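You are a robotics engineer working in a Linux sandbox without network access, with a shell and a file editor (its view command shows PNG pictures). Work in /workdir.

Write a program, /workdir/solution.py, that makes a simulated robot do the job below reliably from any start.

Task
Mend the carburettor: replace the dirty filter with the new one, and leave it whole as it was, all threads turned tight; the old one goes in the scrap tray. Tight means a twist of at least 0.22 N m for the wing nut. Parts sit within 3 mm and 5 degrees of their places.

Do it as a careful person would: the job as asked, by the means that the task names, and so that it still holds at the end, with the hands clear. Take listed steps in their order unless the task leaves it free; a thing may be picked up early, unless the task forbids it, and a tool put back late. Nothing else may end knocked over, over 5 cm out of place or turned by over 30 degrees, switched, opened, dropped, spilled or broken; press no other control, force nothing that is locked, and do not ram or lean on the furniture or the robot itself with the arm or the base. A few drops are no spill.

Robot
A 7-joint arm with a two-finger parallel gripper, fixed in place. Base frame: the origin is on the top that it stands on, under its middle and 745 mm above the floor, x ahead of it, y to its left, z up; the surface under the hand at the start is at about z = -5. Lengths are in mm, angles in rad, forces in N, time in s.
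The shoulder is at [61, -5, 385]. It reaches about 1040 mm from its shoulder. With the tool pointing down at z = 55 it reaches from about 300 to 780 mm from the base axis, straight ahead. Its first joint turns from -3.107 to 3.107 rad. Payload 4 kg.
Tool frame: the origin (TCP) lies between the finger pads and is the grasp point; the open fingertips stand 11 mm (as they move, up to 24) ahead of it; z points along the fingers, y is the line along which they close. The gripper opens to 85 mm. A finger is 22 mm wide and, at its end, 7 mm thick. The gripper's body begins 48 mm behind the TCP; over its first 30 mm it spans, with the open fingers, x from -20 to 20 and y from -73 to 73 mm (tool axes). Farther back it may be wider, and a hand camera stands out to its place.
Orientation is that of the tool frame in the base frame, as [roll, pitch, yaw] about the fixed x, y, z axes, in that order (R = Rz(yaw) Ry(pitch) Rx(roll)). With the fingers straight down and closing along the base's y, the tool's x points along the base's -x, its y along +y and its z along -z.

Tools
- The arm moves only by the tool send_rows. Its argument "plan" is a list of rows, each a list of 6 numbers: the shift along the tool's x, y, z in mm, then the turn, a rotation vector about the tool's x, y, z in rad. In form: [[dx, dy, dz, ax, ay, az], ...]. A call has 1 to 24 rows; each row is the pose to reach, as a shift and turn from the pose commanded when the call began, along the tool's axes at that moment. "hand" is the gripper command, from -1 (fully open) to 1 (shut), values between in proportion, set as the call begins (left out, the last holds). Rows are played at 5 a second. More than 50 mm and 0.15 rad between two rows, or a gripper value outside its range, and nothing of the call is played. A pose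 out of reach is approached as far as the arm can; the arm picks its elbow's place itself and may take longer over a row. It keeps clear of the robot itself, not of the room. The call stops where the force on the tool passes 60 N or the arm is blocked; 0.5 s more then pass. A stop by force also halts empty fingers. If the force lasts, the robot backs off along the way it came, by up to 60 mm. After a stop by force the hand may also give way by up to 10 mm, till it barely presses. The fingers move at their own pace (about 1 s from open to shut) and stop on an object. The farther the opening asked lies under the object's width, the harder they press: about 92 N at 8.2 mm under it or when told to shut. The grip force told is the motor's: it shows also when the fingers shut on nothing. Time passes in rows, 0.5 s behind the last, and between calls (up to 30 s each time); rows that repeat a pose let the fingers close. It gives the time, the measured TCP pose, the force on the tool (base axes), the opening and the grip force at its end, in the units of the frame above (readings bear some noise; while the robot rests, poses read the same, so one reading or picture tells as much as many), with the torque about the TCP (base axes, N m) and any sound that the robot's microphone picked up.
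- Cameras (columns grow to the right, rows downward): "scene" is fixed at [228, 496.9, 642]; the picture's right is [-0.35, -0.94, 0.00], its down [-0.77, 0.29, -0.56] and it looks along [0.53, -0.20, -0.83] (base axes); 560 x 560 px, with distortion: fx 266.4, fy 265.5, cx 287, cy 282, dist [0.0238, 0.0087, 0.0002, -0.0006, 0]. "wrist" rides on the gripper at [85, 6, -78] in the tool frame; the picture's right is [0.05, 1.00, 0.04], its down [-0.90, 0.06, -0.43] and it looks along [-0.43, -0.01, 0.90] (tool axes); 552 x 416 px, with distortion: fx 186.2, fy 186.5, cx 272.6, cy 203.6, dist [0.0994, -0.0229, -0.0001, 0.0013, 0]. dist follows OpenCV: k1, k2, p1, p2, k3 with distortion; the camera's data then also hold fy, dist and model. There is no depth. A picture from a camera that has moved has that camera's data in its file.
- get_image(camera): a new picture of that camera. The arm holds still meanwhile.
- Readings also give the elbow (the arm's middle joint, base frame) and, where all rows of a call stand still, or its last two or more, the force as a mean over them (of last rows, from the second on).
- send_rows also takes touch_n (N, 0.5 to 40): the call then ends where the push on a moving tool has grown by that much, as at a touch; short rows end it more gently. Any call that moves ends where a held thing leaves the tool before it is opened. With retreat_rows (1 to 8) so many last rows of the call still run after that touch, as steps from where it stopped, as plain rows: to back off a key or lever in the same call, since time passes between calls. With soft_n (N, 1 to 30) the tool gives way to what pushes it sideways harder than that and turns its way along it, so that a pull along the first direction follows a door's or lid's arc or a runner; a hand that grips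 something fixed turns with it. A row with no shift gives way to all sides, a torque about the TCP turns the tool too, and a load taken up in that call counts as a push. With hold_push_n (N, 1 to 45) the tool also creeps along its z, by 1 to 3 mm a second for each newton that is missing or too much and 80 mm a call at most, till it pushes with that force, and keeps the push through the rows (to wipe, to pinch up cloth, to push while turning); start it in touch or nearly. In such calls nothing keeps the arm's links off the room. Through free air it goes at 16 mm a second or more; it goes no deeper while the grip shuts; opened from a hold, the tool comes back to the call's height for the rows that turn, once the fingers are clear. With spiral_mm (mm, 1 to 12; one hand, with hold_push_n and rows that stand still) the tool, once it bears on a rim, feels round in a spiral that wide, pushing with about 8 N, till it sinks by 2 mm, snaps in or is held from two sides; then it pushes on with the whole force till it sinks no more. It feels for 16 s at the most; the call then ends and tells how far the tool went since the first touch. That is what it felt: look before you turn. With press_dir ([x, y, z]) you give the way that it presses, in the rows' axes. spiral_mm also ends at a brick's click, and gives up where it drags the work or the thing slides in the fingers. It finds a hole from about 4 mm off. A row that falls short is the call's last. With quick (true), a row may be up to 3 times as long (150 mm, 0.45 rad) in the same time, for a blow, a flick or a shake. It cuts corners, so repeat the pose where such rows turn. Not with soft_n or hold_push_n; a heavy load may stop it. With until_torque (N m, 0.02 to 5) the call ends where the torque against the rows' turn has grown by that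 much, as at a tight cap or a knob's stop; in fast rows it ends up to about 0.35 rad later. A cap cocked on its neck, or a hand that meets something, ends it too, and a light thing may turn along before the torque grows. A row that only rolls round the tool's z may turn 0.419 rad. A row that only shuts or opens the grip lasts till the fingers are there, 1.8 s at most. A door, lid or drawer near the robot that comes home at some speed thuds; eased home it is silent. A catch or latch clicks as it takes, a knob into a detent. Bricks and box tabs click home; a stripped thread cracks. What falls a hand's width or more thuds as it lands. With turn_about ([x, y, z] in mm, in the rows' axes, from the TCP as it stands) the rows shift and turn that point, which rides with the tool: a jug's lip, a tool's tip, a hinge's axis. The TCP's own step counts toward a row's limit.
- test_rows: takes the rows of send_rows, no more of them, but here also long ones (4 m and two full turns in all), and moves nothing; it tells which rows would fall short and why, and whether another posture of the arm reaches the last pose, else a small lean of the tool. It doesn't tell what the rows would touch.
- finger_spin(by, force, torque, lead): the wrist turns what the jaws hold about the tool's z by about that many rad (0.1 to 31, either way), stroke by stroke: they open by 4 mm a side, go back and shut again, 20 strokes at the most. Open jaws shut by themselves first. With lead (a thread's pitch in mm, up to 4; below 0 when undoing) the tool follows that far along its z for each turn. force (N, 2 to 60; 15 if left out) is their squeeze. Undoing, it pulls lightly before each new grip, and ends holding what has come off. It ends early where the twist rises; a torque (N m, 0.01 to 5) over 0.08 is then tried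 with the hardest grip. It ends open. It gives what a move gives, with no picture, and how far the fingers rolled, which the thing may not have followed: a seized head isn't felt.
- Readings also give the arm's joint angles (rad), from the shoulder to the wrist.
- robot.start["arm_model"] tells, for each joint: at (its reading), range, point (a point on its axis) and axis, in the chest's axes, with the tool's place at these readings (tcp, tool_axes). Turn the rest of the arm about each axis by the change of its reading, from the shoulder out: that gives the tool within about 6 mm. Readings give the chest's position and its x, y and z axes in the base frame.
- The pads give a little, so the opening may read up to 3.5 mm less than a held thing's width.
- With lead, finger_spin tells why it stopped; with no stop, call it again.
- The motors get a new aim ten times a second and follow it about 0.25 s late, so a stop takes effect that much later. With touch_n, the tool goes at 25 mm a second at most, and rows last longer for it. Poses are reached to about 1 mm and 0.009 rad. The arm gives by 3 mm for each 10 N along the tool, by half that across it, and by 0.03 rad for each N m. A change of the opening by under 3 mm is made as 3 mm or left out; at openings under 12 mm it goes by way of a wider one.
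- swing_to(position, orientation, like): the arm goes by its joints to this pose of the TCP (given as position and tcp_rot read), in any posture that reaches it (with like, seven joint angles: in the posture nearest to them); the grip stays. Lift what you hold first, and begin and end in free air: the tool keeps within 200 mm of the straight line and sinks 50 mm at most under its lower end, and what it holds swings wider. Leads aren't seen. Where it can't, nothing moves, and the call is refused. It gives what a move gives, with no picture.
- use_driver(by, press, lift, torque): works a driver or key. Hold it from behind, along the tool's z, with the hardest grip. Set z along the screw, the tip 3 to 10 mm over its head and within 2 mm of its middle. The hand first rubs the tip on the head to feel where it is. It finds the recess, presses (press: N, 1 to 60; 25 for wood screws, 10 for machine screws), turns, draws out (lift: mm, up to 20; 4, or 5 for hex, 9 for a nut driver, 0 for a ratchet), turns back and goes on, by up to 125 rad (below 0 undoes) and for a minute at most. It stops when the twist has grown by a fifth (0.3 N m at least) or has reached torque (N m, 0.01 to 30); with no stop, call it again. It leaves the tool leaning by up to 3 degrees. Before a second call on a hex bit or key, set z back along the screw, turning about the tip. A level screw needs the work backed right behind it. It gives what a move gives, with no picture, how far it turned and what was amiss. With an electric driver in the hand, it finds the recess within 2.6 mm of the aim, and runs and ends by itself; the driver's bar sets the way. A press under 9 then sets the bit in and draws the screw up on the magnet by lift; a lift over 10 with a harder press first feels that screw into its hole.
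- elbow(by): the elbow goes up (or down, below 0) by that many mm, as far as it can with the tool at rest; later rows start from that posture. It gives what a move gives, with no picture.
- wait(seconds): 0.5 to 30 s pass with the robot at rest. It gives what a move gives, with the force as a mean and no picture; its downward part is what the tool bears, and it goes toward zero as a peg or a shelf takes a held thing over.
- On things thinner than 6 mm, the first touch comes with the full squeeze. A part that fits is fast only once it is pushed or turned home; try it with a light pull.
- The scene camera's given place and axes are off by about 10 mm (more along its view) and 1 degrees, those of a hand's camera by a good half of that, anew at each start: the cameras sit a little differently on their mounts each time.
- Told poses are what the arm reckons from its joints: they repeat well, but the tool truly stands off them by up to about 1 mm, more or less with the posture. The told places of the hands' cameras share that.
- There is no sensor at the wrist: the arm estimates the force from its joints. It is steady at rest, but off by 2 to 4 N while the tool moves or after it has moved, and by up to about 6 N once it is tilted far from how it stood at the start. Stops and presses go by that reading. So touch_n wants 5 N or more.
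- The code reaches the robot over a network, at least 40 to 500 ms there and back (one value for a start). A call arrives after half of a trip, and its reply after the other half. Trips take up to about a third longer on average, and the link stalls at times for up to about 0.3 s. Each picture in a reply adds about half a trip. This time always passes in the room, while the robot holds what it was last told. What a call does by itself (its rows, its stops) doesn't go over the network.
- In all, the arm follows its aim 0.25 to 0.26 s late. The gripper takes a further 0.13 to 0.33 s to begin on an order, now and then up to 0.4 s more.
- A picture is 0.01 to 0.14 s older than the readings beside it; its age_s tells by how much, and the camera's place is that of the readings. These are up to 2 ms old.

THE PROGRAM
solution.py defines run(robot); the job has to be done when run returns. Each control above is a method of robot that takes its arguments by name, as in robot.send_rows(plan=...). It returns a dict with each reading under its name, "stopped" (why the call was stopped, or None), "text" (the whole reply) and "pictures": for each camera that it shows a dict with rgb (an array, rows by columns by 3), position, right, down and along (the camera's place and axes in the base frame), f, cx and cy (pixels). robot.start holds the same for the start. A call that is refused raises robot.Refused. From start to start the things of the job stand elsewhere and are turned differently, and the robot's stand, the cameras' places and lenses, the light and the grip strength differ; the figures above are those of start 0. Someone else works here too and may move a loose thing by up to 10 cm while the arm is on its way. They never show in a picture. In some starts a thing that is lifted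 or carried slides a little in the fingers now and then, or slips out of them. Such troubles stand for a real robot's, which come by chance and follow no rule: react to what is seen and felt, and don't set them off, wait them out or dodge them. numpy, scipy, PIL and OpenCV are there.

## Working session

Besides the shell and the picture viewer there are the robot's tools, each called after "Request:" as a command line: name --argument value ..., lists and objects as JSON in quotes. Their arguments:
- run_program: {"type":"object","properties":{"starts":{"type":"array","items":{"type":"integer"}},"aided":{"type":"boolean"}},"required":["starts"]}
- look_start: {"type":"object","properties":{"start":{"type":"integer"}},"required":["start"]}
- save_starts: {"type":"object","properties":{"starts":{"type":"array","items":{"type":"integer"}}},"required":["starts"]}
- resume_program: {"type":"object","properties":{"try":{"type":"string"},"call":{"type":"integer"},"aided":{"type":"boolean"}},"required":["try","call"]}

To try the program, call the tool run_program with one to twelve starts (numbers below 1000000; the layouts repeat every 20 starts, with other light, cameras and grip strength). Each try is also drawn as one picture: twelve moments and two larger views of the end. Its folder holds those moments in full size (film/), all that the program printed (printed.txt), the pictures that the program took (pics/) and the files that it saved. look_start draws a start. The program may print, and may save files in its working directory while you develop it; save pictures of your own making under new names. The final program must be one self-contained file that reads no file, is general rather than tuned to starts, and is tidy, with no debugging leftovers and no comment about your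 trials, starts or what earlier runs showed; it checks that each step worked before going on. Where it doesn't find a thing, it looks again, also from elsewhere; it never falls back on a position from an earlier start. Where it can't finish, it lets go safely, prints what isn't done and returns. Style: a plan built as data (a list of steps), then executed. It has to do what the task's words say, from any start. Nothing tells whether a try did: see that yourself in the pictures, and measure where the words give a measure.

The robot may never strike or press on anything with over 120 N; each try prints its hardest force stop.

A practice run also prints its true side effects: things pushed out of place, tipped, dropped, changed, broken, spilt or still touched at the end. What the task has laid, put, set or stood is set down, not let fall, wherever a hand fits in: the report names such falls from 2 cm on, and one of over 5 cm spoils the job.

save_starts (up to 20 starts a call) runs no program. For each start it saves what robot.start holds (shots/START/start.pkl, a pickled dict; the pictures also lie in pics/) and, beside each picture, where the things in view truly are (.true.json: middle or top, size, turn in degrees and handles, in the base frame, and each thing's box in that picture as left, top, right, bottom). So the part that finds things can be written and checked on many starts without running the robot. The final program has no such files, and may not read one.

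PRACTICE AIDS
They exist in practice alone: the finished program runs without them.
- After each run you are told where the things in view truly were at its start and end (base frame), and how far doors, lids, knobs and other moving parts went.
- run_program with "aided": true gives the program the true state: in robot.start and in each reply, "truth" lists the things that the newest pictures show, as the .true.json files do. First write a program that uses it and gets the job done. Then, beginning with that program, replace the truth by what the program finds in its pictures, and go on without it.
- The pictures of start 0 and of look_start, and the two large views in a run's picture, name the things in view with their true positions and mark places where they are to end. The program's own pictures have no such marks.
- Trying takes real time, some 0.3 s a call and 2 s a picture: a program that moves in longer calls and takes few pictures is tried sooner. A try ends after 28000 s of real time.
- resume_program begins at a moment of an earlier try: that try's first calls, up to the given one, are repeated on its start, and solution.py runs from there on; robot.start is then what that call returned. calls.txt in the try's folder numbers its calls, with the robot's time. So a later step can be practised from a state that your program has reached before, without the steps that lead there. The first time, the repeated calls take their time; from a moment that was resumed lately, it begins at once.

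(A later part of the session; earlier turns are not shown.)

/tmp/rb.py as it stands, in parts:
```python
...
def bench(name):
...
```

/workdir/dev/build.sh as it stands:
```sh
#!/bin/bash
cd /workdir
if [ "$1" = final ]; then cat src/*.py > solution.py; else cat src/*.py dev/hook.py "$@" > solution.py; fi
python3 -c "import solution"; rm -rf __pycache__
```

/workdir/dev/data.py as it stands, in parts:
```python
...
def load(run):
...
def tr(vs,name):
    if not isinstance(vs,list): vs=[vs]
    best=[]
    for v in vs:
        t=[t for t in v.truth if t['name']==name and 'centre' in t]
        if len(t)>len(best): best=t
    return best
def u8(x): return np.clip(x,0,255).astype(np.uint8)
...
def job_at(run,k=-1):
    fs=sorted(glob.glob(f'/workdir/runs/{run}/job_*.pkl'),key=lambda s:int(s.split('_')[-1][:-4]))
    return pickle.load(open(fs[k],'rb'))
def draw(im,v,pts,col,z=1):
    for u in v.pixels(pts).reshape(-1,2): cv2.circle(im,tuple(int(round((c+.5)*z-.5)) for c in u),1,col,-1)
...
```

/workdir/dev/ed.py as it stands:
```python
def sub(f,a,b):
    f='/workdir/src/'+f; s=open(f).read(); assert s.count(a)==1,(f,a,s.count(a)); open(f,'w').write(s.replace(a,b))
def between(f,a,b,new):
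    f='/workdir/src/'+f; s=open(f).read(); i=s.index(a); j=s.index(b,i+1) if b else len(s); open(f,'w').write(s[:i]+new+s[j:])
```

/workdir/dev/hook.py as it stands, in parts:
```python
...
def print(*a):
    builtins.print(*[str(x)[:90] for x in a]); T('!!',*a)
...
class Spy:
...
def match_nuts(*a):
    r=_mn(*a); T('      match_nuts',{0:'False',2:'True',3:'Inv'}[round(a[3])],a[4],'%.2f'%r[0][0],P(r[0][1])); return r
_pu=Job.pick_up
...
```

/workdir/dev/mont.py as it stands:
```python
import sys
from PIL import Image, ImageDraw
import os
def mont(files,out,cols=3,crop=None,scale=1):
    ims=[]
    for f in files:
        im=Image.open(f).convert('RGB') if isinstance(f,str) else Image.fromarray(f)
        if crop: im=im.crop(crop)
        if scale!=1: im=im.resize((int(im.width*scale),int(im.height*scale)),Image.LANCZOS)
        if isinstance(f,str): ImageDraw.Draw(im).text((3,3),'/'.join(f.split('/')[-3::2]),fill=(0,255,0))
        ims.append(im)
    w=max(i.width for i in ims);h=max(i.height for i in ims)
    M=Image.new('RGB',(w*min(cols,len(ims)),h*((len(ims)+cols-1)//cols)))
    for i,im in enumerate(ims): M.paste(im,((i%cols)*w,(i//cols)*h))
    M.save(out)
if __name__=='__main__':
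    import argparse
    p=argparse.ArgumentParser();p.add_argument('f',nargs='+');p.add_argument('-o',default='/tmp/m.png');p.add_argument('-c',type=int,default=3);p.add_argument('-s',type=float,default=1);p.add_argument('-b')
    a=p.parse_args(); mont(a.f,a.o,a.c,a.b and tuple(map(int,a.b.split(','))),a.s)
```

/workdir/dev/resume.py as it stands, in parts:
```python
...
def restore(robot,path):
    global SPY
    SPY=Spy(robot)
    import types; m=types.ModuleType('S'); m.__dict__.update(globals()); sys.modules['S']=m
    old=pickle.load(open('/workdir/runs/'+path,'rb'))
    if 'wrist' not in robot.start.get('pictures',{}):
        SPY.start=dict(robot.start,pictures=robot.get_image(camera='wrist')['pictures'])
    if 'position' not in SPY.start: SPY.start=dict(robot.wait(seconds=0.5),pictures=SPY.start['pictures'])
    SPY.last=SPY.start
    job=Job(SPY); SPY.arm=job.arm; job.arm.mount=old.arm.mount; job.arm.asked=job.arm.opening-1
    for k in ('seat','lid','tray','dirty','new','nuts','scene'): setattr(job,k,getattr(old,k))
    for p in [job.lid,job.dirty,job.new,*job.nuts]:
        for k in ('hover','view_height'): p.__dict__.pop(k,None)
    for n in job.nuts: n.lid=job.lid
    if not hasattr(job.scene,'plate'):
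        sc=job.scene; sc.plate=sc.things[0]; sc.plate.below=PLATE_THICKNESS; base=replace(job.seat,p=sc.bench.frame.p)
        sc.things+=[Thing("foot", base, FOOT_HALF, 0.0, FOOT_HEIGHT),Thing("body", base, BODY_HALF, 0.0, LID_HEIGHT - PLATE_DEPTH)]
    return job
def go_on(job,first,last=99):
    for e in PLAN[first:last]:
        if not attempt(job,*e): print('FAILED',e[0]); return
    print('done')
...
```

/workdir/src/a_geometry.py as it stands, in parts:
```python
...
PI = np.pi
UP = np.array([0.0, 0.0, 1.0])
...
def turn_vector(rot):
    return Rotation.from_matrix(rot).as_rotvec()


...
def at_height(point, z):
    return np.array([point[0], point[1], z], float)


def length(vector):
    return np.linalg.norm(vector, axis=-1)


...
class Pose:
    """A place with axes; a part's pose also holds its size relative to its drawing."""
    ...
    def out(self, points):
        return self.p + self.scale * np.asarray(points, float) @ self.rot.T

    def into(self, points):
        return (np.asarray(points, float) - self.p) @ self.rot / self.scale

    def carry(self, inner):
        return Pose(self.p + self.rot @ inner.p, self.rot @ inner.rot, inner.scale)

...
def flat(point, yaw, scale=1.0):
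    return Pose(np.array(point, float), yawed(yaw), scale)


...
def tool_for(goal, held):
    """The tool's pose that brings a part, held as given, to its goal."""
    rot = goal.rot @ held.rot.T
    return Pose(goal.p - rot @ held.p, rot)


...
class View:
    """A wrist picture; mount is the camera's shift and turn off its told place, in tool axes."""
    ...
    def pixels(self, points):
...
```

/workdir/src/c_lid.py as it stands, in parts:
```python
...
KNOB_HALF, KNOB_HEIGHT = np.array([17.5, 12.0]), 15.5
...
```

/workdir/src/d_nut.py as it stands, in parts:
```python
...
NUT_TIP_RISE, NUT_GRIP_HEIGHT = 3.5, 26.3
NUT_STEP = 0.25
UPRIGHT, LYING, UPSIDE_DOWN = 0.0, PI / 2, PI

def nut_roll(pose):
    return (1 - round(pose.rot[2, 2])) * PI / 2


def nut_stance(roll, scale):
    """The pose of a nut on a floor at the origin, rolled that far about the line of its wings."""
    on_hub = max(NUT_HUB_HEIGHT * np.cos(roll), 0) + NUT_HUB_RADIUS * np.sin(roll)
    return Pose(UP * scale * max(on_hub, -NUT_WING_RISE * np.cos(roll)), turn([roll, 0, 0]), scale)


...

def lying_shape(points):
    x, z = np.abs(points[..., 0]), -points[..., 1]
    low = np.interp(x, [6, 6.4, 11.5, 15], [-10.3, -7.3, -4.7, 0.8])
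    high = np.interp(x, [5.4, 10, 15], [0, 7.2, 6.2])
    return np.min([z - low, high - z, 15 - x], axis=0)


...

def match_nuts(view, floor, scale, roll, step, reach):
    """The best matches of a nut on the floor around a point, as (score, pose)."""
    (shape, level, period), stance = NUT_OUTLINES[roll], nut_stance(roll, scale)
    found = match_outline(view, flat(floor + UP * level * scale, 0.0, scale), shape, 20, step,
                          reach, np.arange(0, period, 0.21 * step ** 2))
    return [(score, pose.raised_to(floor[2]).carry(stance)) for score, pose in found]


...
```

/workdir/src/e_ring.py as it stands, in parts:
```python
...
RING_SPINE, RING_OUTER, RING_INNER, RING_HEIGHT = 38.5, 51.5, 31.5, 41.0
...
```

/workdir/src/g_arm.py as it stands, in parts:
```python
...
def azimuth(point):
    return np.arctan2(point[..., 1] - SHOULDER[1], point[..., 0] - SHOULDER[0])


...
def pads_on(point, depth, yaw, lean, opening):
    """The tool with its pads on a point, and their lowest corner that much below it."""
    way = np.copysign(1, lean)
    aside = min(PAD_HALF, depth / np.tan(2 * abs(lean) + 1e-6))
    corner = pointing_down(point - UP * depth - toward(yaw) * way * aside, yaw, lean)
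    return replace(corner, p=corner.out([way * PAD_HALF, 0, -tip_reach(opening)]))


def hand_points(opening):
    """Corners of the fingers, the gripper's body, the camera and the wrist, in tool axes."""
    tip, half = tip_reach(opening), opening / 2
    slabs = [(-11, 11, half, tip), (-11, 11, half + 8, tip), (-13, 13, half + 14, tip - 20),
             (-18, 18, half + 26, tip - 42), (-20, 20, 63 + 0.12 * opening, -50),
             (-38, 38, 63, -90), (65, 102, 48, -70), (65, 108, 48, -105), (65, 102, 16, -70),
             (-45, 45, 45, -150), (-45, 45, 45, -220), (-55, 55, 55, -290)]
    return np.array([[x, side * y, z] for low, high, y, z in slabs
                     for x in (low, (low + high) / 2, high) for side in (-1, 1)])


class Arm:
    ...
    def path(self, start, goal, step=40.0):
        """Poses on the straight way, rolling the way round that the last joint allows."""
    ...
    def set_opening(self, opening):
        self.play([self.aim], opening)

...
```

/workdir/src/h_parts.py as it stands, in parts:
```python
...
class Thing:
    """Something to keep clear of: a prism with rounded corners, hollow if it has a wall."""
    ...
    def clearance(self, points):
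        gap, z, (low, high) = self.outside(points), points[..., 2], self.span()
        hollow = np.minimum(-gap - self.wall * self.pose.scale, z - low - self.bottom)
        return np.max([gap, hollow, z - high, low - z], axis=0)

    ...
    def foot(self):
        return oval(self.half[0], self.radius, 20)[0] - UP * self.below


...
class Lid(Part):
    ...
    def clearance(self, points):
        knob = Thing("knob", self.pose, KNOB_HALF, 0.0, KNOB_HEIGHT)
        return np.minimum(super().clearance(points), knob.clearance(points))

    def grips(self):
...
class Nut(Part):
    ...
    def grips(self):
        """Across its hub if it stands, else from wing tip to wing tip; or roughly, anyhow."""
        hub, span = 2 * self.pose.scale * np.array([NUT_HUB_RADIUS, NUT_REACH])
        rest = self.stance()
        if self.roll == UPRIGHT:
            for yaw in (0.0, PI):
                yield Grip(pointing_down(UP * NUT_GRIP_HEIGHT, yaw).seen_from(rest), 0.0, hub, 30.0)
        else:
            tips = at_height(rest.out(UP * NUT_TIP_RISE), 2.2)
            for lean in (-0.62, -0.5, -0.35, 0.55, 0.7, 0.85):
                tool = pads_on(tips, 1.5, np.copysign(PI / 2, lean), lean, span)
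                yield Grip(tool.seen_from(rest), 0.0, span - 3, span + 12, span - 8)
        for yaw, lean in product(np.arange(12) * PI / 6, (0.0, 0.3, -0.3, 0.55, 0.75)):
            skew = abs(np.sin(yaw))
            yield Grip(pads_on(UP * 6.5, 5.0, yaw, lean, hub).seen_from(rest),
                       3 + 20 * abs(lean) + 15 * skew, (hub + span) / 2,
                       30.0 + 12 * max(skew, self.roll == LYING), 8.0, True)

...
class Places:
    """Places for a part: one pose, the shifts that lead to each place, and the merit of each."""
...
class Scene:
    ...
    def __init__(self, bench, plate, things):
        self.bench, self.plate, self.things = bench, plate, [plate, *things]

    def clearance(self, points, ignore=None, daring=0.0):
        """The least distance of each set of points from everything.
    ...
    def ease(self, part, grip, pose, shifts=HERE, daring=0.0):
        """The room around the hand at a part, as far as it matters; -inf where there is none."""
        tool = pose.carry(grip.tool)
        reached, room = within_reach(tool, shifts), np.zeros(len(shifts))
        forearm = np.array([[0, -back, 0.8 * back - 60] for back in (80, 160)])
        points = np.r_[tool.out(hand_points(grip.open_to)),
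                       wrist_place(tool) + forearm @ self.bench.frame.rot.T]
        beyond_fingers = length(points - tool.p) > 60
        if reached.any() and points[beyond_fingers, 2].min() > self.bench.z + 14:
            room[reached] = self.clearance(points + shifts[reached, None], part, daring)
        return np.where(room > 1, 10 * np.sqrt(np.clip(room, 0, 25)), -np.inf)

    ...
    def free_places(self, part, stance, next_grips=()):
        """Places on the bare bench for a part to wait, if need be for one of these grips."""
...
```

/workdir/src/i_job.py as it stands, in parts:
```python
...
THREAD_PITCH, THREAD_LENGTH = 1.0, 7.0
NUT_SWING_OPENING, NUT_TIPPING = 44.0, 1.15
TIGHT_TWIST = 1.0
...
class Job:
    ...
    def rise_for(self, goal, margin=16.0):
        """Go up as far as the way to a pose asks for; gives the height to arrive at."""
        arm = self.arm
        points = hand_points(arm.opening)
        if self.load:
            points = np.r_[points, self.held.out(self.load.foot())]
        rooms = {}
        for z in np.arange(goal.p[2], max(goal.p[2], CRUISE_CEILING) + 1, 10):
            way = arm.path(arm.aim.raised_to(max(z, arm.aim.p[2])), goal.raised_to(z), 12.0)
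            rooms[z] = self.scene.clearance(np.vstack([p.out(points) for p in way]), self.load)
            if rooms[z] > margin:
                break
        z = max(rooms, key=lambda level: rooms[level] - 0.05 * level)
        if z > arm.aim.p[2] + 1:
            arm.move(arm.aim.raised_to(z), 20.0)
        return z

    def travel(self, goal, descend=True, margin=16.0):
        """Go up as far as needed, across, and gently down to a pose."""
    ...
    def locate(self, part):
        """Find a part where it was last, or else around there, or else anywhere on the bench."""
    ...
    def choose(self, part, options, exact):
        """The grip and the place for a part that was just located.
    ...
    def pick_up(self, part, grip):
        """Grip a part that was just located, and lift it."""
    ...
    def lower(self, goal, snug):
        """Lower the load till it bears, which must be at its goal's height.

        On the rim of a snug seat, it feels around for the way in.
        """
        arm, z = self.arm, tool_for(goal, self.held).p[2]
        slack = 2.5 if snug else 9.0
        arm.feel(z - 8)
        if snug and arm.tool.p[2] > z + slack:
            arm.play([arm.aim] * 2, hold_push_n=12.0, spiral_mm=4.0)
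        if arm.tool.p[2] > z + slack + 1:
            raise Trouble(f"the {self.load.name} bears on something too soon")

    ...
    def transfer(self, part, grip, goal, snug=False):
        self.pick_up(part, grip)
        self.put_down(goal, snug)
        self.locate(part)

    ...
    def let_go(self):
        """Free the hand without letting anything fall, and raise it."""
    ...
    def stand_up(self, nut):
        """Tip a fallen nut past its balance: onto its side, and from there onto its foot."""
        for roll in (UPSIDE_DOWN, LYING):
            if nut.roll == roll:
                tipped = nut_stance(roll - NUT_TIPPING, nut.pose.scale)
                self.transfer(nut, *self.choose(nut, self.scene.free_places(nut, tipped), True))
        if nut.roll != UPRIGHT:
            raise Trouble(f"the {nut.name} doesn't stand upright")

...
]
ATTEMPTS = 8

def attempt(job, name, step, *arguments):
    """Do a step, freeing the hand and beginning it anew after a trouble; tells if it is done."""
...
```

View /tmp/m.png

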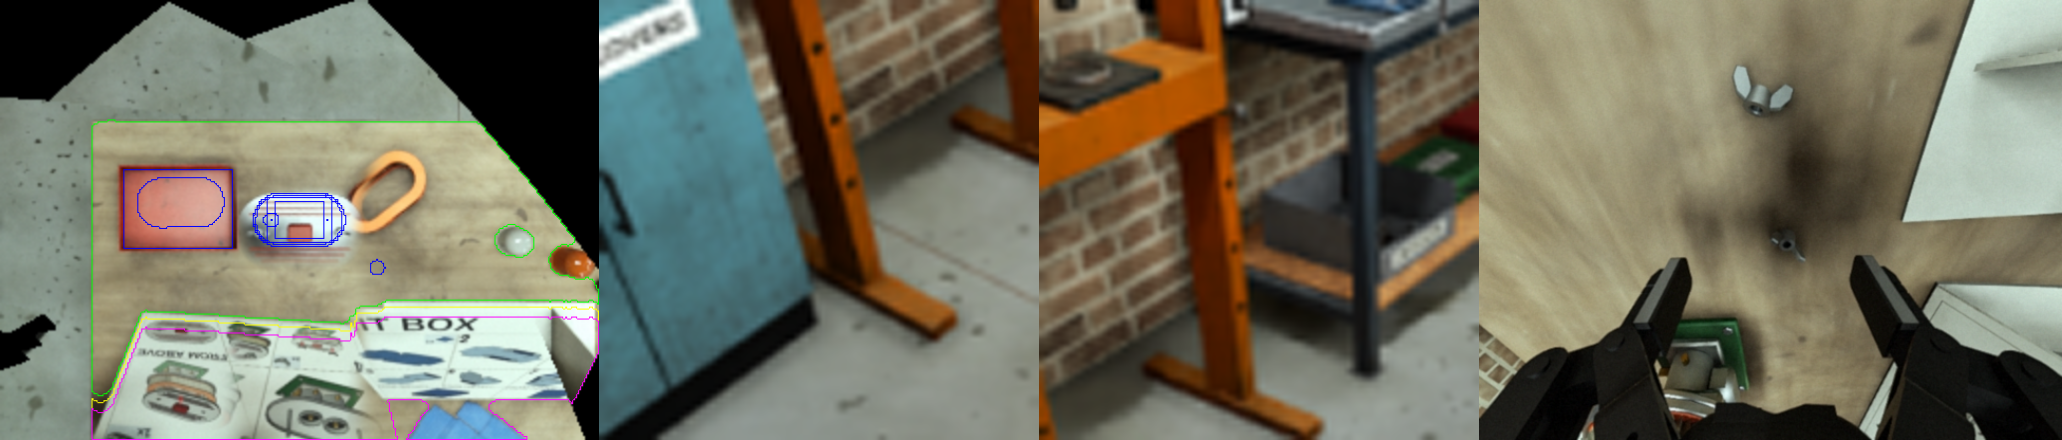

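```bash
cd /workdir && cat > /tmp/q.py <<'E'
import sys,re; sys.path.insert(0,'/workdir/dev')
from data import *
from PIL import Image
j=job_at('020_start19'); vs=load('/workdir/runs/020_start19')
K=flat([385,-640,-8],np.radians(-84))
for k in range(14,32):
    t=tr(vs[k],'kit box leaflet'); hp=vs[k].tool.out(hand_points(85))
    print(k,K.into(vs[k].tool.p).round(),'%.0f %.0f'%(np.degrees(vs[k].tool.yaw)+84,np.degrees(vs[k].tool.tilt)),K.into(vs[k].st['elbow']).round(),'%.0f'%j.scene.bench.clearance(hp).min(),t and t[0]['centre'])
ims=[]
for s in (0,16,11,14):
    st=pickle.load(open(f'/workdir/shots/{s}/start.pkl','rb')); tool=Pose(np.array(st['position'],float),Rotation.from_euler('xyz',st['tcp_rot']).as_matrix())
    v=View(st['pictures']['scene'],tool,85,np.zeros(6)); im=cv2.resize(u8(v.rgb*1.8),None,fx=3,fy=3,interpolation=cv2.INTER_CUBIC); draw(im,v,tool.out(hand_points(85)),(0,255,0),3)
    c=(v.pixels(tool.out([20,0,-70]))*3).astype(int); im=cv2.copyMakeBorder(im,300,300,300,300,0); ims.append(im[c[1]+60:c[1]+540,c[0]+60:c[0]+540])
mont(ims,'/tmp/m.png',4)
E
python3 /tmp/q.py
```

```text
14 [-209.  177.   58.] -1 0 [-362.  -21.  557.] 21 [385.0, -640.0, 125.0]
15 [-472.  183.  184.] 66 0 [-473.  -51.  703.] 118 []
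16 [-189.  177.  210.] -1 14 [-435.  -37.  664.] 58 [385.0, -640.0, 125.0]
17 [-635.  196.  260.] 86 14 [-570. -101.  771.] 114 []
18 [-460.  135.  103.] 18 7 [-522.   -4.  696.] 25 []
19 [-475.  386.   84.] -15 0 [-535.  114.  537.] 263 []
20 [-509.  155.  122.] -18 0 [-542.   -2.  702.] 48 []
21 [-469.  388.   87.] -16 0 [-534.  114.  537.] 265 []
22 [-409.  264.  260.] 63 14 [-492.  -68.  724.] 160 []
23 [-227.  185.   60.] 0 0 [-378.   -8.  565.] 30 [385.0, -640.0, 125.0]
24 [-222.  184.   59.] -0 0 [-376.   -9.  563.] 28 [385.0, -640.0, 125.0]
25 [-217.  180.   59.] -1 0 [-373.  -11.  562.] 24 [385.0, -640.0, 125.0]
26 [-220.  183.   59.] -1 0 [-375.   -9.  562.] 28 [385.0, -640.0, 125.0]
27 [-174.  219.  260.] 44 14 [-403.  -74.  662.] 108 [385.0, -640.0, 125.0]
28 [-182.  228.   72.] 97 0 [-343.  -14.  499.] 115 [385.0, -640.0, 125.0]
29 [-197.  120.  195.] 96 14 [-340. -186.  645.] 26 []
30 [-182.   11.  310.] 29 14 [-465. -202.  756.] 23 []
31 [-210.  178.   59.] -1 0 [-369.  -14.  559.] 22 [380.0, -640.0, 125.0]
```

View /tmp/m.png

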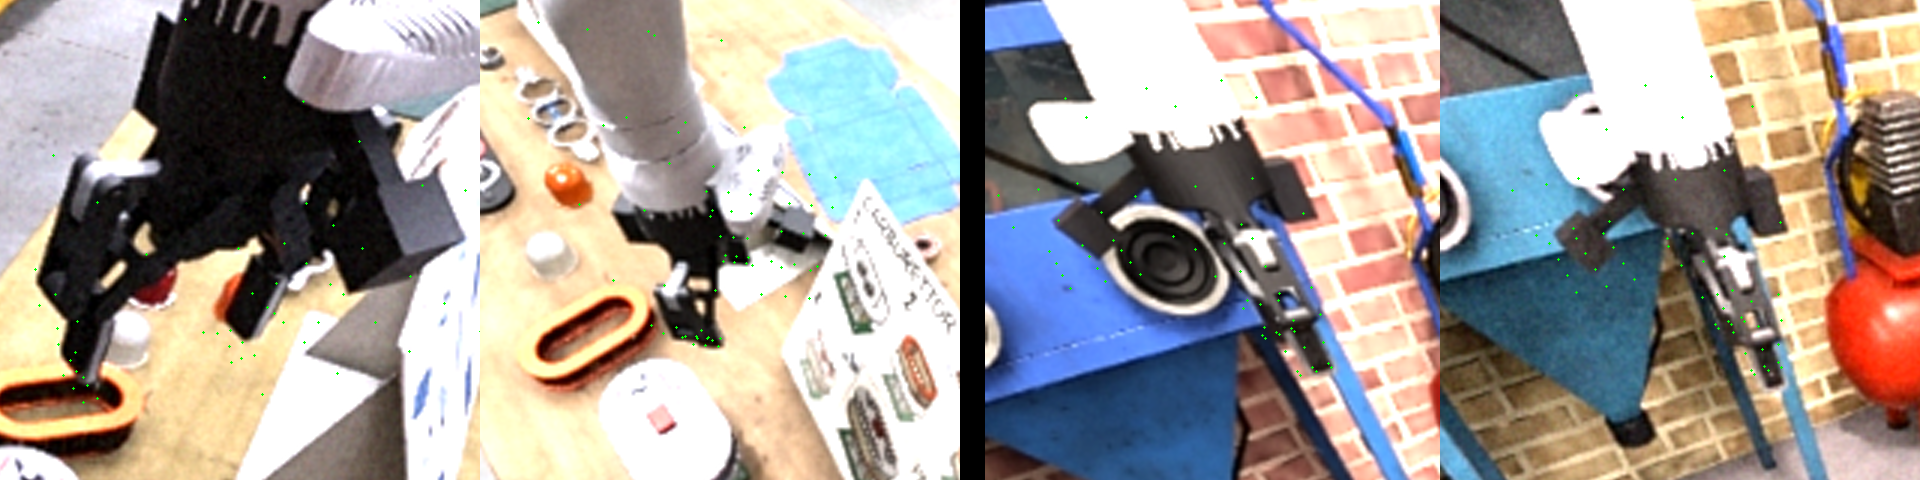

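```bash
cd /workdir && cat > /tmp/ed1.py <<'E'
import sys; sys.path.insert(0,'/workdir/dev')
from ed import *
between('g_arm.py','    slabs = [','    return np.array([[x, side','''    slabs = [(-11, 11, half, tip), (-11, 11, half + 8, tip), (-13, 13, half + 14, tip - 20),
             (-18, 18, half + 26, tip - 42), (-20, 20, 63 + 0.12 * opening, -50),
             (-38, 38, 63, -90), (-68, -38, 30, -82), (-68, -38, 0, -82), (-68, -38, 30, -125),
             (65, 102, 48, -70), (65, 108, 48, -105), (65, 102, 16, -70), (-45, 92, 48, -150),
             (-45, 45, 45, -220), (-55, 55, 55, -290)]
''')
sub('h_parts.py','''        knob = Thing("knob", self.pose, KNOB_HALF, 0.0, KNOB_HEIGHT)
        return np.minimum(super().clearance(points), knob.clearance(points))''','''        knob = Thing("knob", self.pose, KNOB_HALF, 0.0, KNOB_HEIGHT)
        covered = Thing("what it covers", self.pose, self.half, self.radius, 0.0, RING_HEIGHT)
        return np.minimum(covered.clearance(points), knob.clearance(points))''')
sub('d_nut.py','UPRIGHT, LYING, UPSIDE_DOWN = 0.0, PI / 2, PI','UPRIGHT, LYING, PROPPED, UPSIDE_DOWN = 0.0, PI / 2, 2 * PI / 3, PI')
sub('d_nut.py','''    return (1 - round(pose.rot[2, 2])) * PI / 2''','''    """The nearest of the ways in which a nut can rest."""
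    return min(NUT_OUTLINES, key=lambda roll: abs(np.cos(roll) - pose.rot[2, 2]))''')
between('d_nut.py','def lying_shape','def match_nuts','''def side_shape(points, roll):
    x = np.abs(points[..., 0])
    ends = np.sqrt(np.maximum(6 ** 2 - x ** 2, 0)) * abs(np.cos(roll))
    low = np.interp(x, [6, 6.4, 11.5, 15], [-10.3, -7.3, -4.7, 0.8]) * np.sin(roll) - ends
    high = np.maximum(np.interp(x, [5.4, 10, 15], [0, 7.2, 6.2]) * np.sin(roll), ends)
    return np.min([-points[..., 1] - low, high + points[..., 1], 15 - x], axis=0)


# For each way to rest: the shape from above, its height, and the turn after which it repeats.
NUT_OUTLINES = {
    UPRIGHT: (partial(winged_ring, radius=6.0, reach=15.5), 10.0, PI),
    LYING: (partial(side_shape, roll=LYING), 6.5, 2 * PI),
    PROPPED: (partial(side_shape, roll=PROPPED), 6.5, 2 * PI),
    UPSIDE_DOWN: (partial(winged_ring, radius=7.0, reach=13.3), 17.0, PI),
}


''')
sub('h_parts.py','tips = at_height(rest.out(UP * NUT_TIP_RISE), 2.2)','tips = rest.out(UP * NUT_TIP_RISE)')
sub('h_parts.py','pads_on(tips, 1.5, ','pads_on(tips, 0.75 * tips[2], ')
sub('h_parts.py','max(skew, self.roll == LYING)','max(skew, np.sin(self.roll))')
between('i_job.py','        """Tip a fallen nut','        if nut.roll != UPRIGHT','''        """Tip a fallen nut from one way of resting to the next, till it rocks onto its foot."""
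        for roll, tipped in ((UPSIDE_DOWN, PROPPED), (PROPPED, LYING), (LYING, NEARLY_UPRIGHT)):
            if nut.roll == roll:
                places = self.scene.free_places(nut, nut_stance(tipped, nut.pose.scale))
                self.transfer(nut, *self.choose(nut, places, True))
''')
sub('i_job.py','NUT_SWING_OPENING, NUT_TIPPING = 44.0, 1.15','NUT_SWING_OPENING, NEARLY_UPRIGHT = 44.0, 0.42')
sub('i_job.py','slack = 2.5 if snug else 9.0','slack = 2.5 if snug else 11.0')
sub('h_parts.py','''[plate, *things]
''','''[plate, *things]
        self.mishaps = []
''')
sub('h_parts.py','''as far as it matters; -inf where there is none."""''','''as far as it matters; -inf where there is none.

        It counts for less where the hand has had a mishap.
        """''')
sub('h_parts.py','''        return np.where(room > 1, 10 * np.sqrt(np.clip(room, 0, 25)), -np.inf)''','''        mishaps = sum(length((tool.p + shifts - other.p)[:, :2]) < 20 for other in self.mishaps
                      if length(turn_vector(tool.rot @ other.rot.T)) < 0.35)
        return np.where(room > 1, 10 * np.sqrt(np.clip(room, 0, 25)) - 15 * mishaps, -np.inf)''')
sub('i_job.py','''        arm = self.arm
        for way in (self.park_load''','''        arm = self.arm
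        if self.scene and (arm.gripping or not self.load):
            self.scene.mishaps.append(arm.tool)
        for way in (self.park_load''')
sub('i_job.py','ATTEMPTS = 8','ATTEMPTS = 10')
E
python3 /tmp/ed1.py; sed -i "s/{0:'False',2:'True',3:'Inv'}\[round(a\[3\])\]/{0:'False',3:'True',4:'Prop',6:'Inv'}[round(2*a[3])]/" dev/hook.py; cat > /tmp/q.py <<'E'
import sys,re; sys.path.insert(0,'/workdir/dev')
from data import *
j=job_at('020_start19'); vs=load('/workdir/runs/020_start19')
for k,p in ((14,(548,-492)),(23,(548,-492)),(31,(548,-492)),(36,(548,-492)),(59,(548,-492)),(66,(585,-479)),(69,(590,-480)),(94,(540,-351)),(96,(540,-351))):
    print(k,[(round(float(s),2),p.p.round(1)[:2].tolist()) for s,p in (match_nuts(vs[k],np.array([*p,j.scene.bench.z]),j.seat.scale,r,0.5,14)[0] for r in (LYING,PROPPED))])
E
python3 /tmp/q.py; dev/build.sh dev/resume.py dev/x1.py
```

```text
14 [(0.43, [549.0, -492.0]), (0.56, [548.5, -492.5])]
23 [(0.39, [549.0, -491.5]), (0.53, [548.5, -492.0])]
31 [(0.46, [548.5, -491.5]), (0.57, [548.5, -492.0])]
36 [(0.47, [548.5, -492.0]), (0.57, [548.5, -492.5])]
59 [(0.53, [548.5, -492.0]), (0.56, [549.0, -492.0])]
66 [(0.62, [585.0, -477.5]), (0.52, [585.0, -477.5])]
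69 [(0.67, [590.5, -480.0]), (0.58, [591.0, -479.5])]
94 [(0.62, [539.0, -350.0]), (0.48, [539.0, -350.0])]
96 [(0.67, [539.5, -351.0]), (0.52, [539.5, -351.0])]
```

Request:
resume_program --try "018_start19" --call 390 --aided true

```text
start 19: the program crashed; ended at 782 s after 5 calls; force stops 0; side effects: none; picture: runs/021_start19/film.png
truly, at the start (base frame, mm): new filter middle [672.0, -399.0, 14.0], turned -46.0 degrees; air cleaner lid middle [602.0, -233.0, 112.0], turned 96.0 degrees; wing nut middle [608.0, -289.0, 117.0], turned 96.0 degrees; wing nut middle [595.0, -176.0, 117.0], turned 96.0 degrees; dirty filter middle [602.0, -233.0, 84.0], turned 96.0 degrees; scrap tray top [595.0, 12.0, -3.0], turned 97.0 degrees; carburettor leaflet middle [295.0, -158.0, 125.0], turned 93.0 degrees; kit box leaflet middle [385.0, -640.0, 125.0], turned -84.0 degrees; hub bearing middle [154.0, -347.0, 4.0], turned -96.0 degrees
truly, at the end (base frame, mm): new filter middle [602.0, -233.0, 84.0], turned 97.0 degrees; air cleaner lid middle [602.0, -234.0, 112.0], turned 96.0 degrees; wing nut middle [525.0, -399.0, 1.0], turned 145.0 degrees; wing nut middle [638.0, -475.0, 1.0], turned -33.0 degrees; dirty filter middle [608.0, 9.0, 18.0], turned -83.0 degrees; scrap tray top [595.0, 12.0, -3.0], turned 97.0 degrees; white lens middle [609.0, -658.0, 18.0], turned 155.0 degrees; kit box leaflet middle [385.0, -640.0, 125.0], turned -84.0 degrees; orange lens middle [581.0, -771.0, 18.0], turned 67.0 degrees; carburettor leaflet middle [295.0, -158.0, 125.0], turned 93.0 degrees; blue kit box left front ear middle [251.0, -626.0, -6.0], turned to -0.0 degrees (shut 90.0, open 0.0); blue kit box inner wall middle [183.0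, -523.0, -6.0], turned to -0.0 degrees (shut 90.0, open 0.0); blue kit box wall top middle [169.0, -547.0, -6.0], turned to -0.0 degrees (shut 90.0, open 0.0); hub bearing middle [154.0, -347.0, 4.0], turned -96.0 degrees; scrap tray middle [595.0, 12.0, 8.0], turned 97.0 degrees; blue kit box front wall middle [155.0, -571.0, -6.0], turned to -0.0 degrees (shut 90.0, open 0.0)
truly, parts that move: blue kit box left front ear turns from 90 (shut) to 0 (open) degrees: -0 at the start, -0 to -0 on the way, -0 at the end; blue kit box inner wall turns from 90 (shut) to 0 (open) degrees: -0 at the start, -0 to -0 on the way, -0 at the end; blue kit box wall top turns from 90 (shut) to 0 (open) degrees: -0 at the start, -0 to -0 on the way, -0 at the end; blue kit box front wall turns from 90 (shut) to 0 (open) degrees: -0 at the start, -0 to -0 on the way, -0 at the end
Traceback (most recent call last):
  File "solution.py", line 1941, in run
    try: f(robot)
         ~^^^^^^^
  File "solution.py", line 1949, in run
    go_on(job,10)
    ~~~~~^^^^^^^^
  File "solution.py", line 1937, in go_on
    if not attempt(job,*e): print('FAILED',e[0]); return
           ~~~~~~~^^^^^^^^
  File "solution.py", line 1905, in attempt
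    ok=_attempt(job,name,*a)
  File "solution.py", line 1817, in attempt
    step(job, *arguments)
    ~~~~^^^^^^^^^^^^^^^^^
  File "solution.py", line 1781, in screw_on_nut
    self.stand_up(nut)
    ~~~~~~~~~~~~~^^^^^
  File "solution.py", line 1552, in stand_up
    self.transfer(nut, *self.choose(nut, places, True))
                        ~~~~~~~~~~~^^^^^^^^^^^^^^^^^^^
  File "solution.py", line 1336, in choose
    grip, goal = self.scene.handling(part, part.usable_grips(exact), options)
                 ~~~~~~~~~~~~~~~~~~~^^^^^^^^^^^^^^^^^^^^^^^^^^^^^^^^^^^^^^^^^
  File "solution.py", line 1164, in handling
    at_start = self.ease(part, grip, part.pose, daring=daring)[0] - grip.cost
               ~~~~~~~~~^^^^^^^^^^^^^^^^^^^^^^^^^^^^^^^^^^^^^^
  File "solution.py", line 1147, in ease
    mishaps = sum(length((tool.p + shifts - other.p)[:, :2]) < 20 for other in self.mishaps
                                                                               ^^^^^^^^^^^^
AttributeError: 'Scene' object has no attribute 'mishaps'
```

```bash
cd /workdir && sed -i "s/^    for n in job.nuts: n.lid=job.lid/&\n    job.scene.mishaps=[]/" dev/resume.py && cat > dev/x2.py <<'E'
def recover(job,i):
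    nut=job.nuts[i]; job.locate(nut); job.stand_up(nut)
    on_tip = flat(nut.stud+UP*7,azimuth(nut.stud) + PI / 2,nut.pose.scale)
    job.pick_up(nut, job.choose(nut, [Places(on_tip)], True)[0])
@guarded
def run(robot):
    global SPY
    SPY=Spy(robot); job=Job(SPY); arm=job.arm
    rng=np.random.default_rng(int(robot.start['pictures']['wrist']['rgb'].sum())%100000+SEED)
    go_on(job,0,4); i=int(rng.integers(2)); nut=job.nuts[i]
    if not attempt(job,'off',Job.take_off_nut,i): return
    home=nut.pose.p
    if not attempt(job,'recover',recover,i): return
    for k in range(4):
        u=rng.choice([0.1,rng.uniform(0,1),rng.uniform(0,1),1.0]); z=nut.stud[2]+35 if u<1 else rng.uniform(60,150)
        try: job.travel(tool_for(flat(at_height(nut.stud*(1-u)+home*u,z),arm.tool.carry(job.held).yaw),job.held))
        except Trouble: pass
        arm.set_opening(30.0); n=SPY.n; job.let_go()
        ok=attempt(job,'drop%d'%k,recover,i); print('u %.2f'%u,ok,SPY.n-n)
        if not ok: return
    job.let_go()
SEED=0
E
dev/build.sh dev/resume.py dev/x2.py
```

```text
(no output)
```

Request:
run_program --starts '[1,4,6,12,17,19]' --aided true

```text
start 1: the program ran to its end; ended at 760 s after 329 calls; force stops 0; side effects: none; picture: runs/022_start1/film.png
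truly, at the start (base frame, mm): new filter middle [526.0, -394.0, 15.0], turned -121.0 degrees; air cleaner lid middle [585.0, -231.0, 114.0], turned 92.0 degrees; wing nut middle [587.0, -288.0, 120.0], turned 92.0 degrees; wing nut middle [582.0, -174.0, 121.0], turned -126.0 degrees; dirty filter middle [585.0, -231.0, 86.0], turned 92.0 degrees; scrap tray top [576.0, 35.0, -2.0], turned 96.0 degrees; carburettor leaflet middle [273.0, -138.0, 127.0], turned 90.0 degrees; scrap tray middle [576.0, 35.0, 10.0], turned 96.0 degrees
truly, at the end (base frame, mm): new filter middle [526.0, -394.0, 15.0], turned -121.0 degrees; air cleaner lid middle [585.0, -231.0, 114.0], turned 92.0 degrees; wing nut middle [587.0, -288.0, 120.0], turned 92.0 degrees; wing nut middle [449.0, -152.0, 3.0], turned -110.0 degrees; dirty filter middle [585.0, -231.0, 86.0], turned 92.0 degrees; scrap tray top [576.0, 35.0, -2.0], turned 96.0 degrees; carburettor leaflet middle [273.0, -138.0, 127.0], turned 90.0 degrees; scrap tray middle [576.0, 35.0, 10.0], turned 96.0 degrees
truly, parts that move: blue kit box left front ear turns from 90 (shut) to 0 (open) degrees: -0 at the start, -0 to -0 on the way, -0 at the end; blue kit box left side turns from 90 (shut) to 0 (open) degrees: 0 at the start, 0 to 0 on the way, 0 at the end; blue kit box left back ear turns from 90 (shut) to 0 (open) degrees: 0 at the start, 0 to 0 on the way, 0 at the end
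done
u 1.00 True 13
u 1.00 True 13
u 0.84 True 15
drop3: the hand has no room or reach for the left wing nut
drop3: the fingers miss the left wing nut
drop3: the fingers miss the left wing nut
u 1.00 True 155

start 4: the program ran to its end; ended at 862 s after 455 calls; force stops 0; side effects: none; picture: runs/022_start4/film.png
truly, at the start (base frame, mm): new filter middle [663.0, -486.0, 12.0], turned 125.0 degrees; air cleaner lid middle [627.0, -282.0, 111.0], turned 86.0 degrees; wing nut middle [623.0, -339.0, 117.0], turned -171.0 degrees; wing nut middle [632.0, -224.0, 118.0], turned 52.0 degrees; dirty filter middle [627.0, -282.0, 83.0], turned 86.0 degrees; scrap tray top [642.0, -18.0, -6.0], turned 87.0 degrees; blue kit box inner wall middle [157.0, -435.0, -8.0], turned to -0.0 degrees (shut 90.0, open 0.0); blue kit box wall top middle [141.0, -457.0, -8.0], turned to -0.0 degrees (shut 90.0, open 0.0); hub bearing middle [94.0, -335.0, 1.0], turned -83.0 degrees; blue kit box front wall middle [124.0, -479.0, -8.0], turned to -0.0 degrees (shut 90.0, open 0.0); kit box leaflet middle [338.0, -641.0, 123.0], turned -94.0 degrees; blue kit box left front ear middle [212.0, -546.0, -8.0], turned to -0.0 degrees (shut 90.0, open 0.0); dust cap middle [139.0, -241.0, 1.0], turned -85.0 degrees; blue kit box right front ear middle [36.0, -410.0, -8.0], turned to -0.0 degrees (shut 90.0, open 0.0); carburettor leaflet middle [375.0, -142.0, 123.0], turned 97.0 degrees; axle nut middle [1.0, -351.0, -1.0], turned -35.0 degrees
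truly, at the end (base frame, mm): new filter middle [663.0, -486.0, 12.0], turned 125.0 degrees; air cleaner lid middle [628.0, -282.0, 111.0], turned 86.0 degrees; wing nut middle [623.0, -339.0, 117.0], turned -171.0 degrees; wing nut middle [528.0, -503.0, -1.0], turned 177.0 degrees; dirty filter middle [627.0, -282.0, 83.0], turned 86.0 degrees; scrap tray top [642.0, -18.0, -6.0], turned 87.0 degrees; kit box leaflet middle [338.0, -641.0, 123.0], turned -94.0 degrees; white lens middle [605.0, -752.0, 15.0], turned 37.0 degrees; orange lens middle [534.0, -831.0, 15.0], turned 39.0 degrees; blue kit box left front ear middle [212.0, -546.0, -8.0], turned to -0.0 degrees (shut 90.0, open 0.0); carburettor leaflet middle [375.0, -142.0, 123.0], turned 97.0 degrees; red lens middle [647.0, -861.0, 15.0], turned 75.0 degrees; blue kit box inner wall middle [157.0, -435.0, -8.0], turned to -0.0 degrees (shut 90.0, open 0.0); blue kit box wall top middle [141.0, -457.0, -8.0], turned to -0.0 degrees (shut 90.0, open 0.0)
truly, parts that move: blue kit box inner wall turns from 90 (shut) to 0 (open) degrees: -0 at the start, -0 to -0 on the way, -0 at the end; blue kit box wall top turns from 90 (shut) to 0 (open) degrees: -0 at the start, -0 to -0 on the way, -0 at the end; blue kit box front wall turns from 90 (shut) to 0 (open) degrees: -0 at the start, -0 to -0 on the way, -0 at the end; blue kit box left front ear turns from 90 (shut) to 0 (open) degrees: -0 at the start, -0 to -0 on the way, -0 at the end; blue kit box right front ear turns from 90 (shut) to 0 (open) degrees: -0 at the start, -0 to -0 on the way, -0 at the end; blue kit box left side turns from 90 (shut) to 0 (open) degrees: 0 at the start, 0 to 0 on the way, 0 at the end
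done
drop0: the fingers miss the left wing nut
drop0: the fingers miss the left wing nut
drop0: the hand has no room or reach for the left wing nut
drop0: the fingers miss the left wing nut
drop0: stopped in row 8: the held thing left the tool; the commanded pose is now the measu
u 1.00 True 169
u 0.10 True 37
drop2: the left wing nut is no longer where it was
u 0.10 True 46
drop3: the fingers miss the left wing nut
u 1.00 True 58

start 6: the program ran to its end; ended at 446 s after 204 calls; force stops 0; side effects: none; picture: runs/022_start6/film.png
truly, at the start (base frame, mm): new filter middle [159.0, -776.0, 20.0], turned -53.0 degrees; air cleaner lid middle [271.0, -634.0, 124.0], turned 44.0 degrees; wing nut middle [228.0, -676.0, 130.0], turned 44.0 degrees; wing nut middle [315.0, -593.0, 131.0], turned 79.0 degrees; dirty filter middle [271.0, -634.0, 94.0], turned 44.0 degrees; scrap tray top [464.0, -497.0, 2.0], turned 56.0 degrees; carburettor leaflet middle [210.0, -395.0, 131.0], turned 35.0 degrees; hub bearing middle [-81.0, -381.0, 10.0], turned -80.0 degrees; dust cap middle [-77.0, -285.0, 9.0], turned -86.0 degrees
truly, at the end (base frame, mm): new filter middle [159.0, -776.0, 20.0], turned -53.0 degrees; air cleaner lid middle [272.0, -635.0, 124.0], turned 44.0 degrees; wing nut middle [228.0, -676.0, 130.0], turned 44.0 degrees; wing nut middle [178.0, -548.0, 9.0], turned 126.0 degrees; dirty filter middle [271.0, -634.0, 94.0], turned 44.0 degrees; scrap tray top [464.0, -497.0, 2.0], turned 56.0 degrees; carburettor leaflet middle [210.0, -395.0, 131.0], turned 35.0 degrees; scrap tray middle [464.0, -497.0, 13.0], turned 56.0 degrees; hub bearing middle [-81.0, -381.0, 10.0], turned -80.0 degrees
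truly, parts that move: blue kit box inner wall turns from 90 (shut) to 0 (open) degrees: -0 at the start, -0 to -0 on the way, -0 at the end; blue kit box wall top turns from 90 (shut) to 0 (open) degrees: -0 at the start, -0 to -0 on the way, -0 at the end; blue kit box left front ear turns from 90 (shut) to 0 (open) degrees: -0 at the start, -0 to -0 on the way, -0 at the end; blue kit box front wall turns from 90 (shut) to 0 (open) degrees: -0 at the start, -0 to -0 on the way, -0 at the end; blue kit box right front ear turns from 90 (shut) to 0 (open) degrees: -0 at the start, -0 to -0 on the way, -0 at the end
done
u 1.00 True 13
u 1.00 True 15
drop2: the hand has no room or reach for the left wing nut
drop2: the hand has no room or reach for the left wing nut
drop2: the hand has no room or reach for the left wing nut
drop2: the hand has no room or reach for the left wing nut
drop2: the hand has no room or reach for the left wing nut
drop2: the hand has no room or reach for the left wing nut
drop2: the hand has no room or reach for the left wing nut
drop2: the hand has no room or reach for the left wing nut
drop2: the hand has no room or reach for the left wing nut
drop2: the hand has no room or reach for the left wing nut
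u 0.50 False 46

start 12: the program ran to its end; ended at 2118 s after 1012 calls; force stops 0; side effects: none; picture: runs/022_start12/film.png
truly, at the start (base frame, mm): new filter middle [658.0, -344.0, 12.0], turned -52.0 degrees; air cleaner lid middle [597.0, -111.0, 114.0], turned 94.0 degrees; wing nut middle [601.0, -169.0, 119.0], turned 94.0 degrees; wing nut middle [593.0, -52.0, 119.0], turned 94.0 degrees; dirty filter middle [597.0, -111.0, 84.0], turned 94.0 degrees; scrap tray top [603.0, 116.0, -6.0], turned 99.0 degrees; kit box leaflet middle [365.0, -509.0, 123.0], turned -86.0 degrees; carburettor leaflet middle [308.0, 29.0, 123.0], turned 90.0 degrees
truly, at the end (base frame, mm): new filter middle [658.0, -344.0, 12.0], turned -52.0 degrees; air cleaner lid middle [598.0, -111.0, 114.0], turned 94.0 degrees; wing nut middle [601.0, -169.0, 119.0], turned 94.0 degrees; wing nut middle [555.0, -114.0, 117.0], turned 88.0 degrees; dirty filter middle [597.0, -111.0, 84.0], turned 94.0 degrees; scrap tray top [603.0, 116.0, -6.0], turned 99.0 degrees; carburettor leaflet middle [308.0, 29.0, 123.0], turned 90.0 degrees; scrap tray middle [603.0, 116.0, 6.0], turned 99.0 degrees; hub bearing middle [149.0, -280.0, 1.0], turned -93.0 degrees
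truly, parts that move: blue kit box inner wall turns from 90 (shut) to 0 (open) degrees: -0 at the start, -0 to -0 on the way, -0 at the end; blue kit box wall top turns from 90 (shut) to 0 (open) degrees: -0 at the start, -0 to -0 on the way, -0 at the end; blue kit box front wall turns from 90 (shut) to 0 (open) degrees: -0 at the start, -0 to -0 on the way, -0 at the end; blue kit box left side turns from 90 (shut) to 0 (open) degrees: 0 at the start, 0 to 0 on the way, 0 at the end; blue kit box left front ear turns from 90 (shut) to 0 (open) degrees: -0 at the start, -0 to -0 on the way, -0 at the end; blue kit box left back ear turns from 90 (shut) to 0 (open) degrees: 0 at the start, 0 to 0 on the way, 0 at the end
done
drop0: the left wing nut is no longer where it was
drop0: the left wing nut is no longer where it was
drop0: the left wing nut is no longer where it was
u 0.10 True 68
drop1: the fingers miss the left wing nut
drop1: stopped in row 3: the held thing left the tool; the commanded pose is now the measu
drop1: the fingers miss the left wing nut
drop1: the left wing nut is nowhere to be seen
drop1: the left wing nut is nowhere to be seen
drop1: the fingers miss the left wing nut
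drop1: the fingers meet something at the left wing nut
drop1: the left wing nut is nowhere to be seen
drop1: the left wing nut is nowhere to be seen
drop1: the left wing nut is nowhere to be seen
u 0.16 False 804

start 17: the program ran to its end; ended at 1262 s after 644 calls; force stops 0; side effects: none; picture: runs/022_start17/film.png
truly, at the start (base frame, mm): new filter middle [556.0, -499.0, 18.0], turned -14.0 degrees; air cleaner lid middle [539.0, -202.0, 120.0], turned 93.0 degrees; wing nut middle [542.0, -260.0, 126.0], turned 93.0 degrees; wing nut middle [537.0, -143.0, 127.0], turned -158.0 degrees; dirty filter middle [539.0, -202.0, 91.0], turned 93.0 degrees; scrap tray top [558.0, 39.0, 1.0], turned 75.0 degrees; carburettor leaflet middle [251.0, -31.0, 129.0], turned 87.0 degrees; scrap tray middle [558.0, 39.0, 12.0], turned 75.0 degrees
truly, at the end (base frame, mm): new filter middle [556.0, -499.0, 18.0], turned -14.0 degrees; air cleaner lid middle [540.0, -202.0, 120.0], turned 93.0 degrees; wing nut middle [542.0, -260.0, 126.0], turned 93.0 degrees; wing nut middle [463.0, -373.0, 5.0], turned 15.0 degrees; dirty filter middle [539.0, -202.0, 91.0], turned 93.0 degrees; scrap tray top [558.0, 39.0, 1.0], turned 75.0 degrees; kit box leaflet middle [295.0, -593.0, 129.0], turned -87.0 degrees; white lens middle [549.0, -621.0, 20.0], turned 97.0 degrees; orange lens middle [478.0, -691.0, 20.0], turned 60.0 degrees; carburettor leaflet middle [251.0, -31.0, 129.0], turned 87.0 degrees; hub bearing middle [98.0, -308.0, 7.0], turned -55.0 degrees; blue kit box left front ear middle [125.0, -569.0, -2.0], turned to -0.0 degrees (shut 90.0, open 0.0)
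truly, parts that move: blue kit box left front ear turns from 90 (shut) to 0 (open) degrees: -0 at the start, -0 to -0 on the way, -0 at the end; blue kit box inner wall turns from 90 (shut) to 0 (open) degrees: -0 at the start, -0 to -0 on the way, -0 at the end; blue kit box wall top turns from 90 (shut) to 0 (open) degrees: -0 at the start, -0 to -0 on the way, -0 at the end; blue kit box front wall turns from 90 (shut) to 0 (open) degrees: -0 at the start, -0 to -0 on the way, -0 at the end; blue kit box left side turns from 90 (shut) to 0 (open) degrees: 0 at the start, 0 to 0 on the way, 0 at the end; blue kit box right front ear turns from 90 (shut) to 0 (open) degrees: -0 at the start, -0 to -0 on the way, -0 at the end
done
drop0: the fingers miss the left wing nut
drop0: the left wing nut is nowhere to be seen
drop0: the fingers miss the left wing nut
u 0.34 True 180
drop1: the left wing nut is no longer where it was
drop1: the left wing nut is nowhere to be seen
u 0.10 True 149
u 0.10 True 13
drop3: the fingers miss the left wing nut
drop3: the left wing nut is nowhere to be seen
drop3: the fingers miss the left wing nut
u 0.17 True 161

start 19: the program ran to its end; ended at 435 s after 226 calls; force stops 0; side effects: none; picture: runs/022_start19/film.png
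truly, at the start (base frame, mm): new filter middle [672.0, -399.0, 14.0], turned -46.0 degrees; air cleaner lid middle [602.0, -233.0, 112.0], turned 96.0 degrees; wing nut middle [608.0, -289.0, 117.0], turned 96.0 degrees; wing nut middle [595.0, -176.0, 117.0], turned 96.0 degrees; dirty filter middle [602.0, -233.0, 84.0], turned 96.0 degrees; scrap tray top [595.0, 12.0, -3.0], turned 97.0 degrees; carburettor leaflet middle [295.0, -158.0, 125.0], turned 93.0 degrees; kit box leaflet middle [385.0, -640.0, 125.0], turned -84.0 degrees; hub bearing middle [154.0, -347.0, 4.0], turned -96.0 degrees
truly, at the end (base frame, mm): new filter middle [672.0, -399.0, 14.0], turned -46.0 degrees; air cleaner lid middle [602.0, -233.0, 112.0], turned 96.0 degrees; wing nut middle [542.0, -445.0, 1.0], turned -173.0 degrees; wing nut middle [595.0, -176.0, 117.0], turned 96.0 degrees; dirty filter middle [602.0, -233.0, 84.0], turned 96.0 degrees; scrap tray top [595.0, 12.0, -3.0], turned 97.0 degrees; white lens middle [609.0, -658.0, 18.0], turned 155.0 degrees; kit box leaflet middle [385.0, -640.0, 125.0], turned -84.0 degrees; orange lens middle [581.0, -771.0, 18.0], turned 67.0 degrees; carburettor leaflet middle [295.0, -158.0, 125.0], turned 93.0 degrees; red lens middle [694.0, -769.0, 18.0], turned 155.0 degrees; blue kit box left front ear middle [251.0, -626.0, -6.0], turned to -0.0 degrees (shut 90.0, open 0.0); blue kit box inner wall middle [183.0, -523.0, -6.0], turned to -0.0 degrees (shut 90.0, open 0.0); blue kit box wall top middle [169.0, -547.0, -6.0], turned to -0.0 degrees (shut 90.0, open 0.0); hub bearing middle [154.0, -347.0, 4.0], turned -96.0 degrees
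truly, parts that move: blue kit box left front ear turns from 90 (shut) to 0 (open) degrees: -0 at the start, -0 to -0 on the way, -0 at the end; blue kit box inner wall turns from 90 (shut) to 0 (open) degrees: -0 at the start, -0 to -0 on the way, -0 at the end; blue kit box wall top turns from 90 (shut) to 0 (open) degrees: -0 at the start, -0 to -0 on the way, -0 at the end; blue kit box front wall turns from 90 (shut) to 0 (open) degrees: -0 at the start, -0 to -0 on the way, -0 at the end
done
u 0.88 True 16
u 0.10 True 38
u 1.00 True 14
u 1.00 True 13
```

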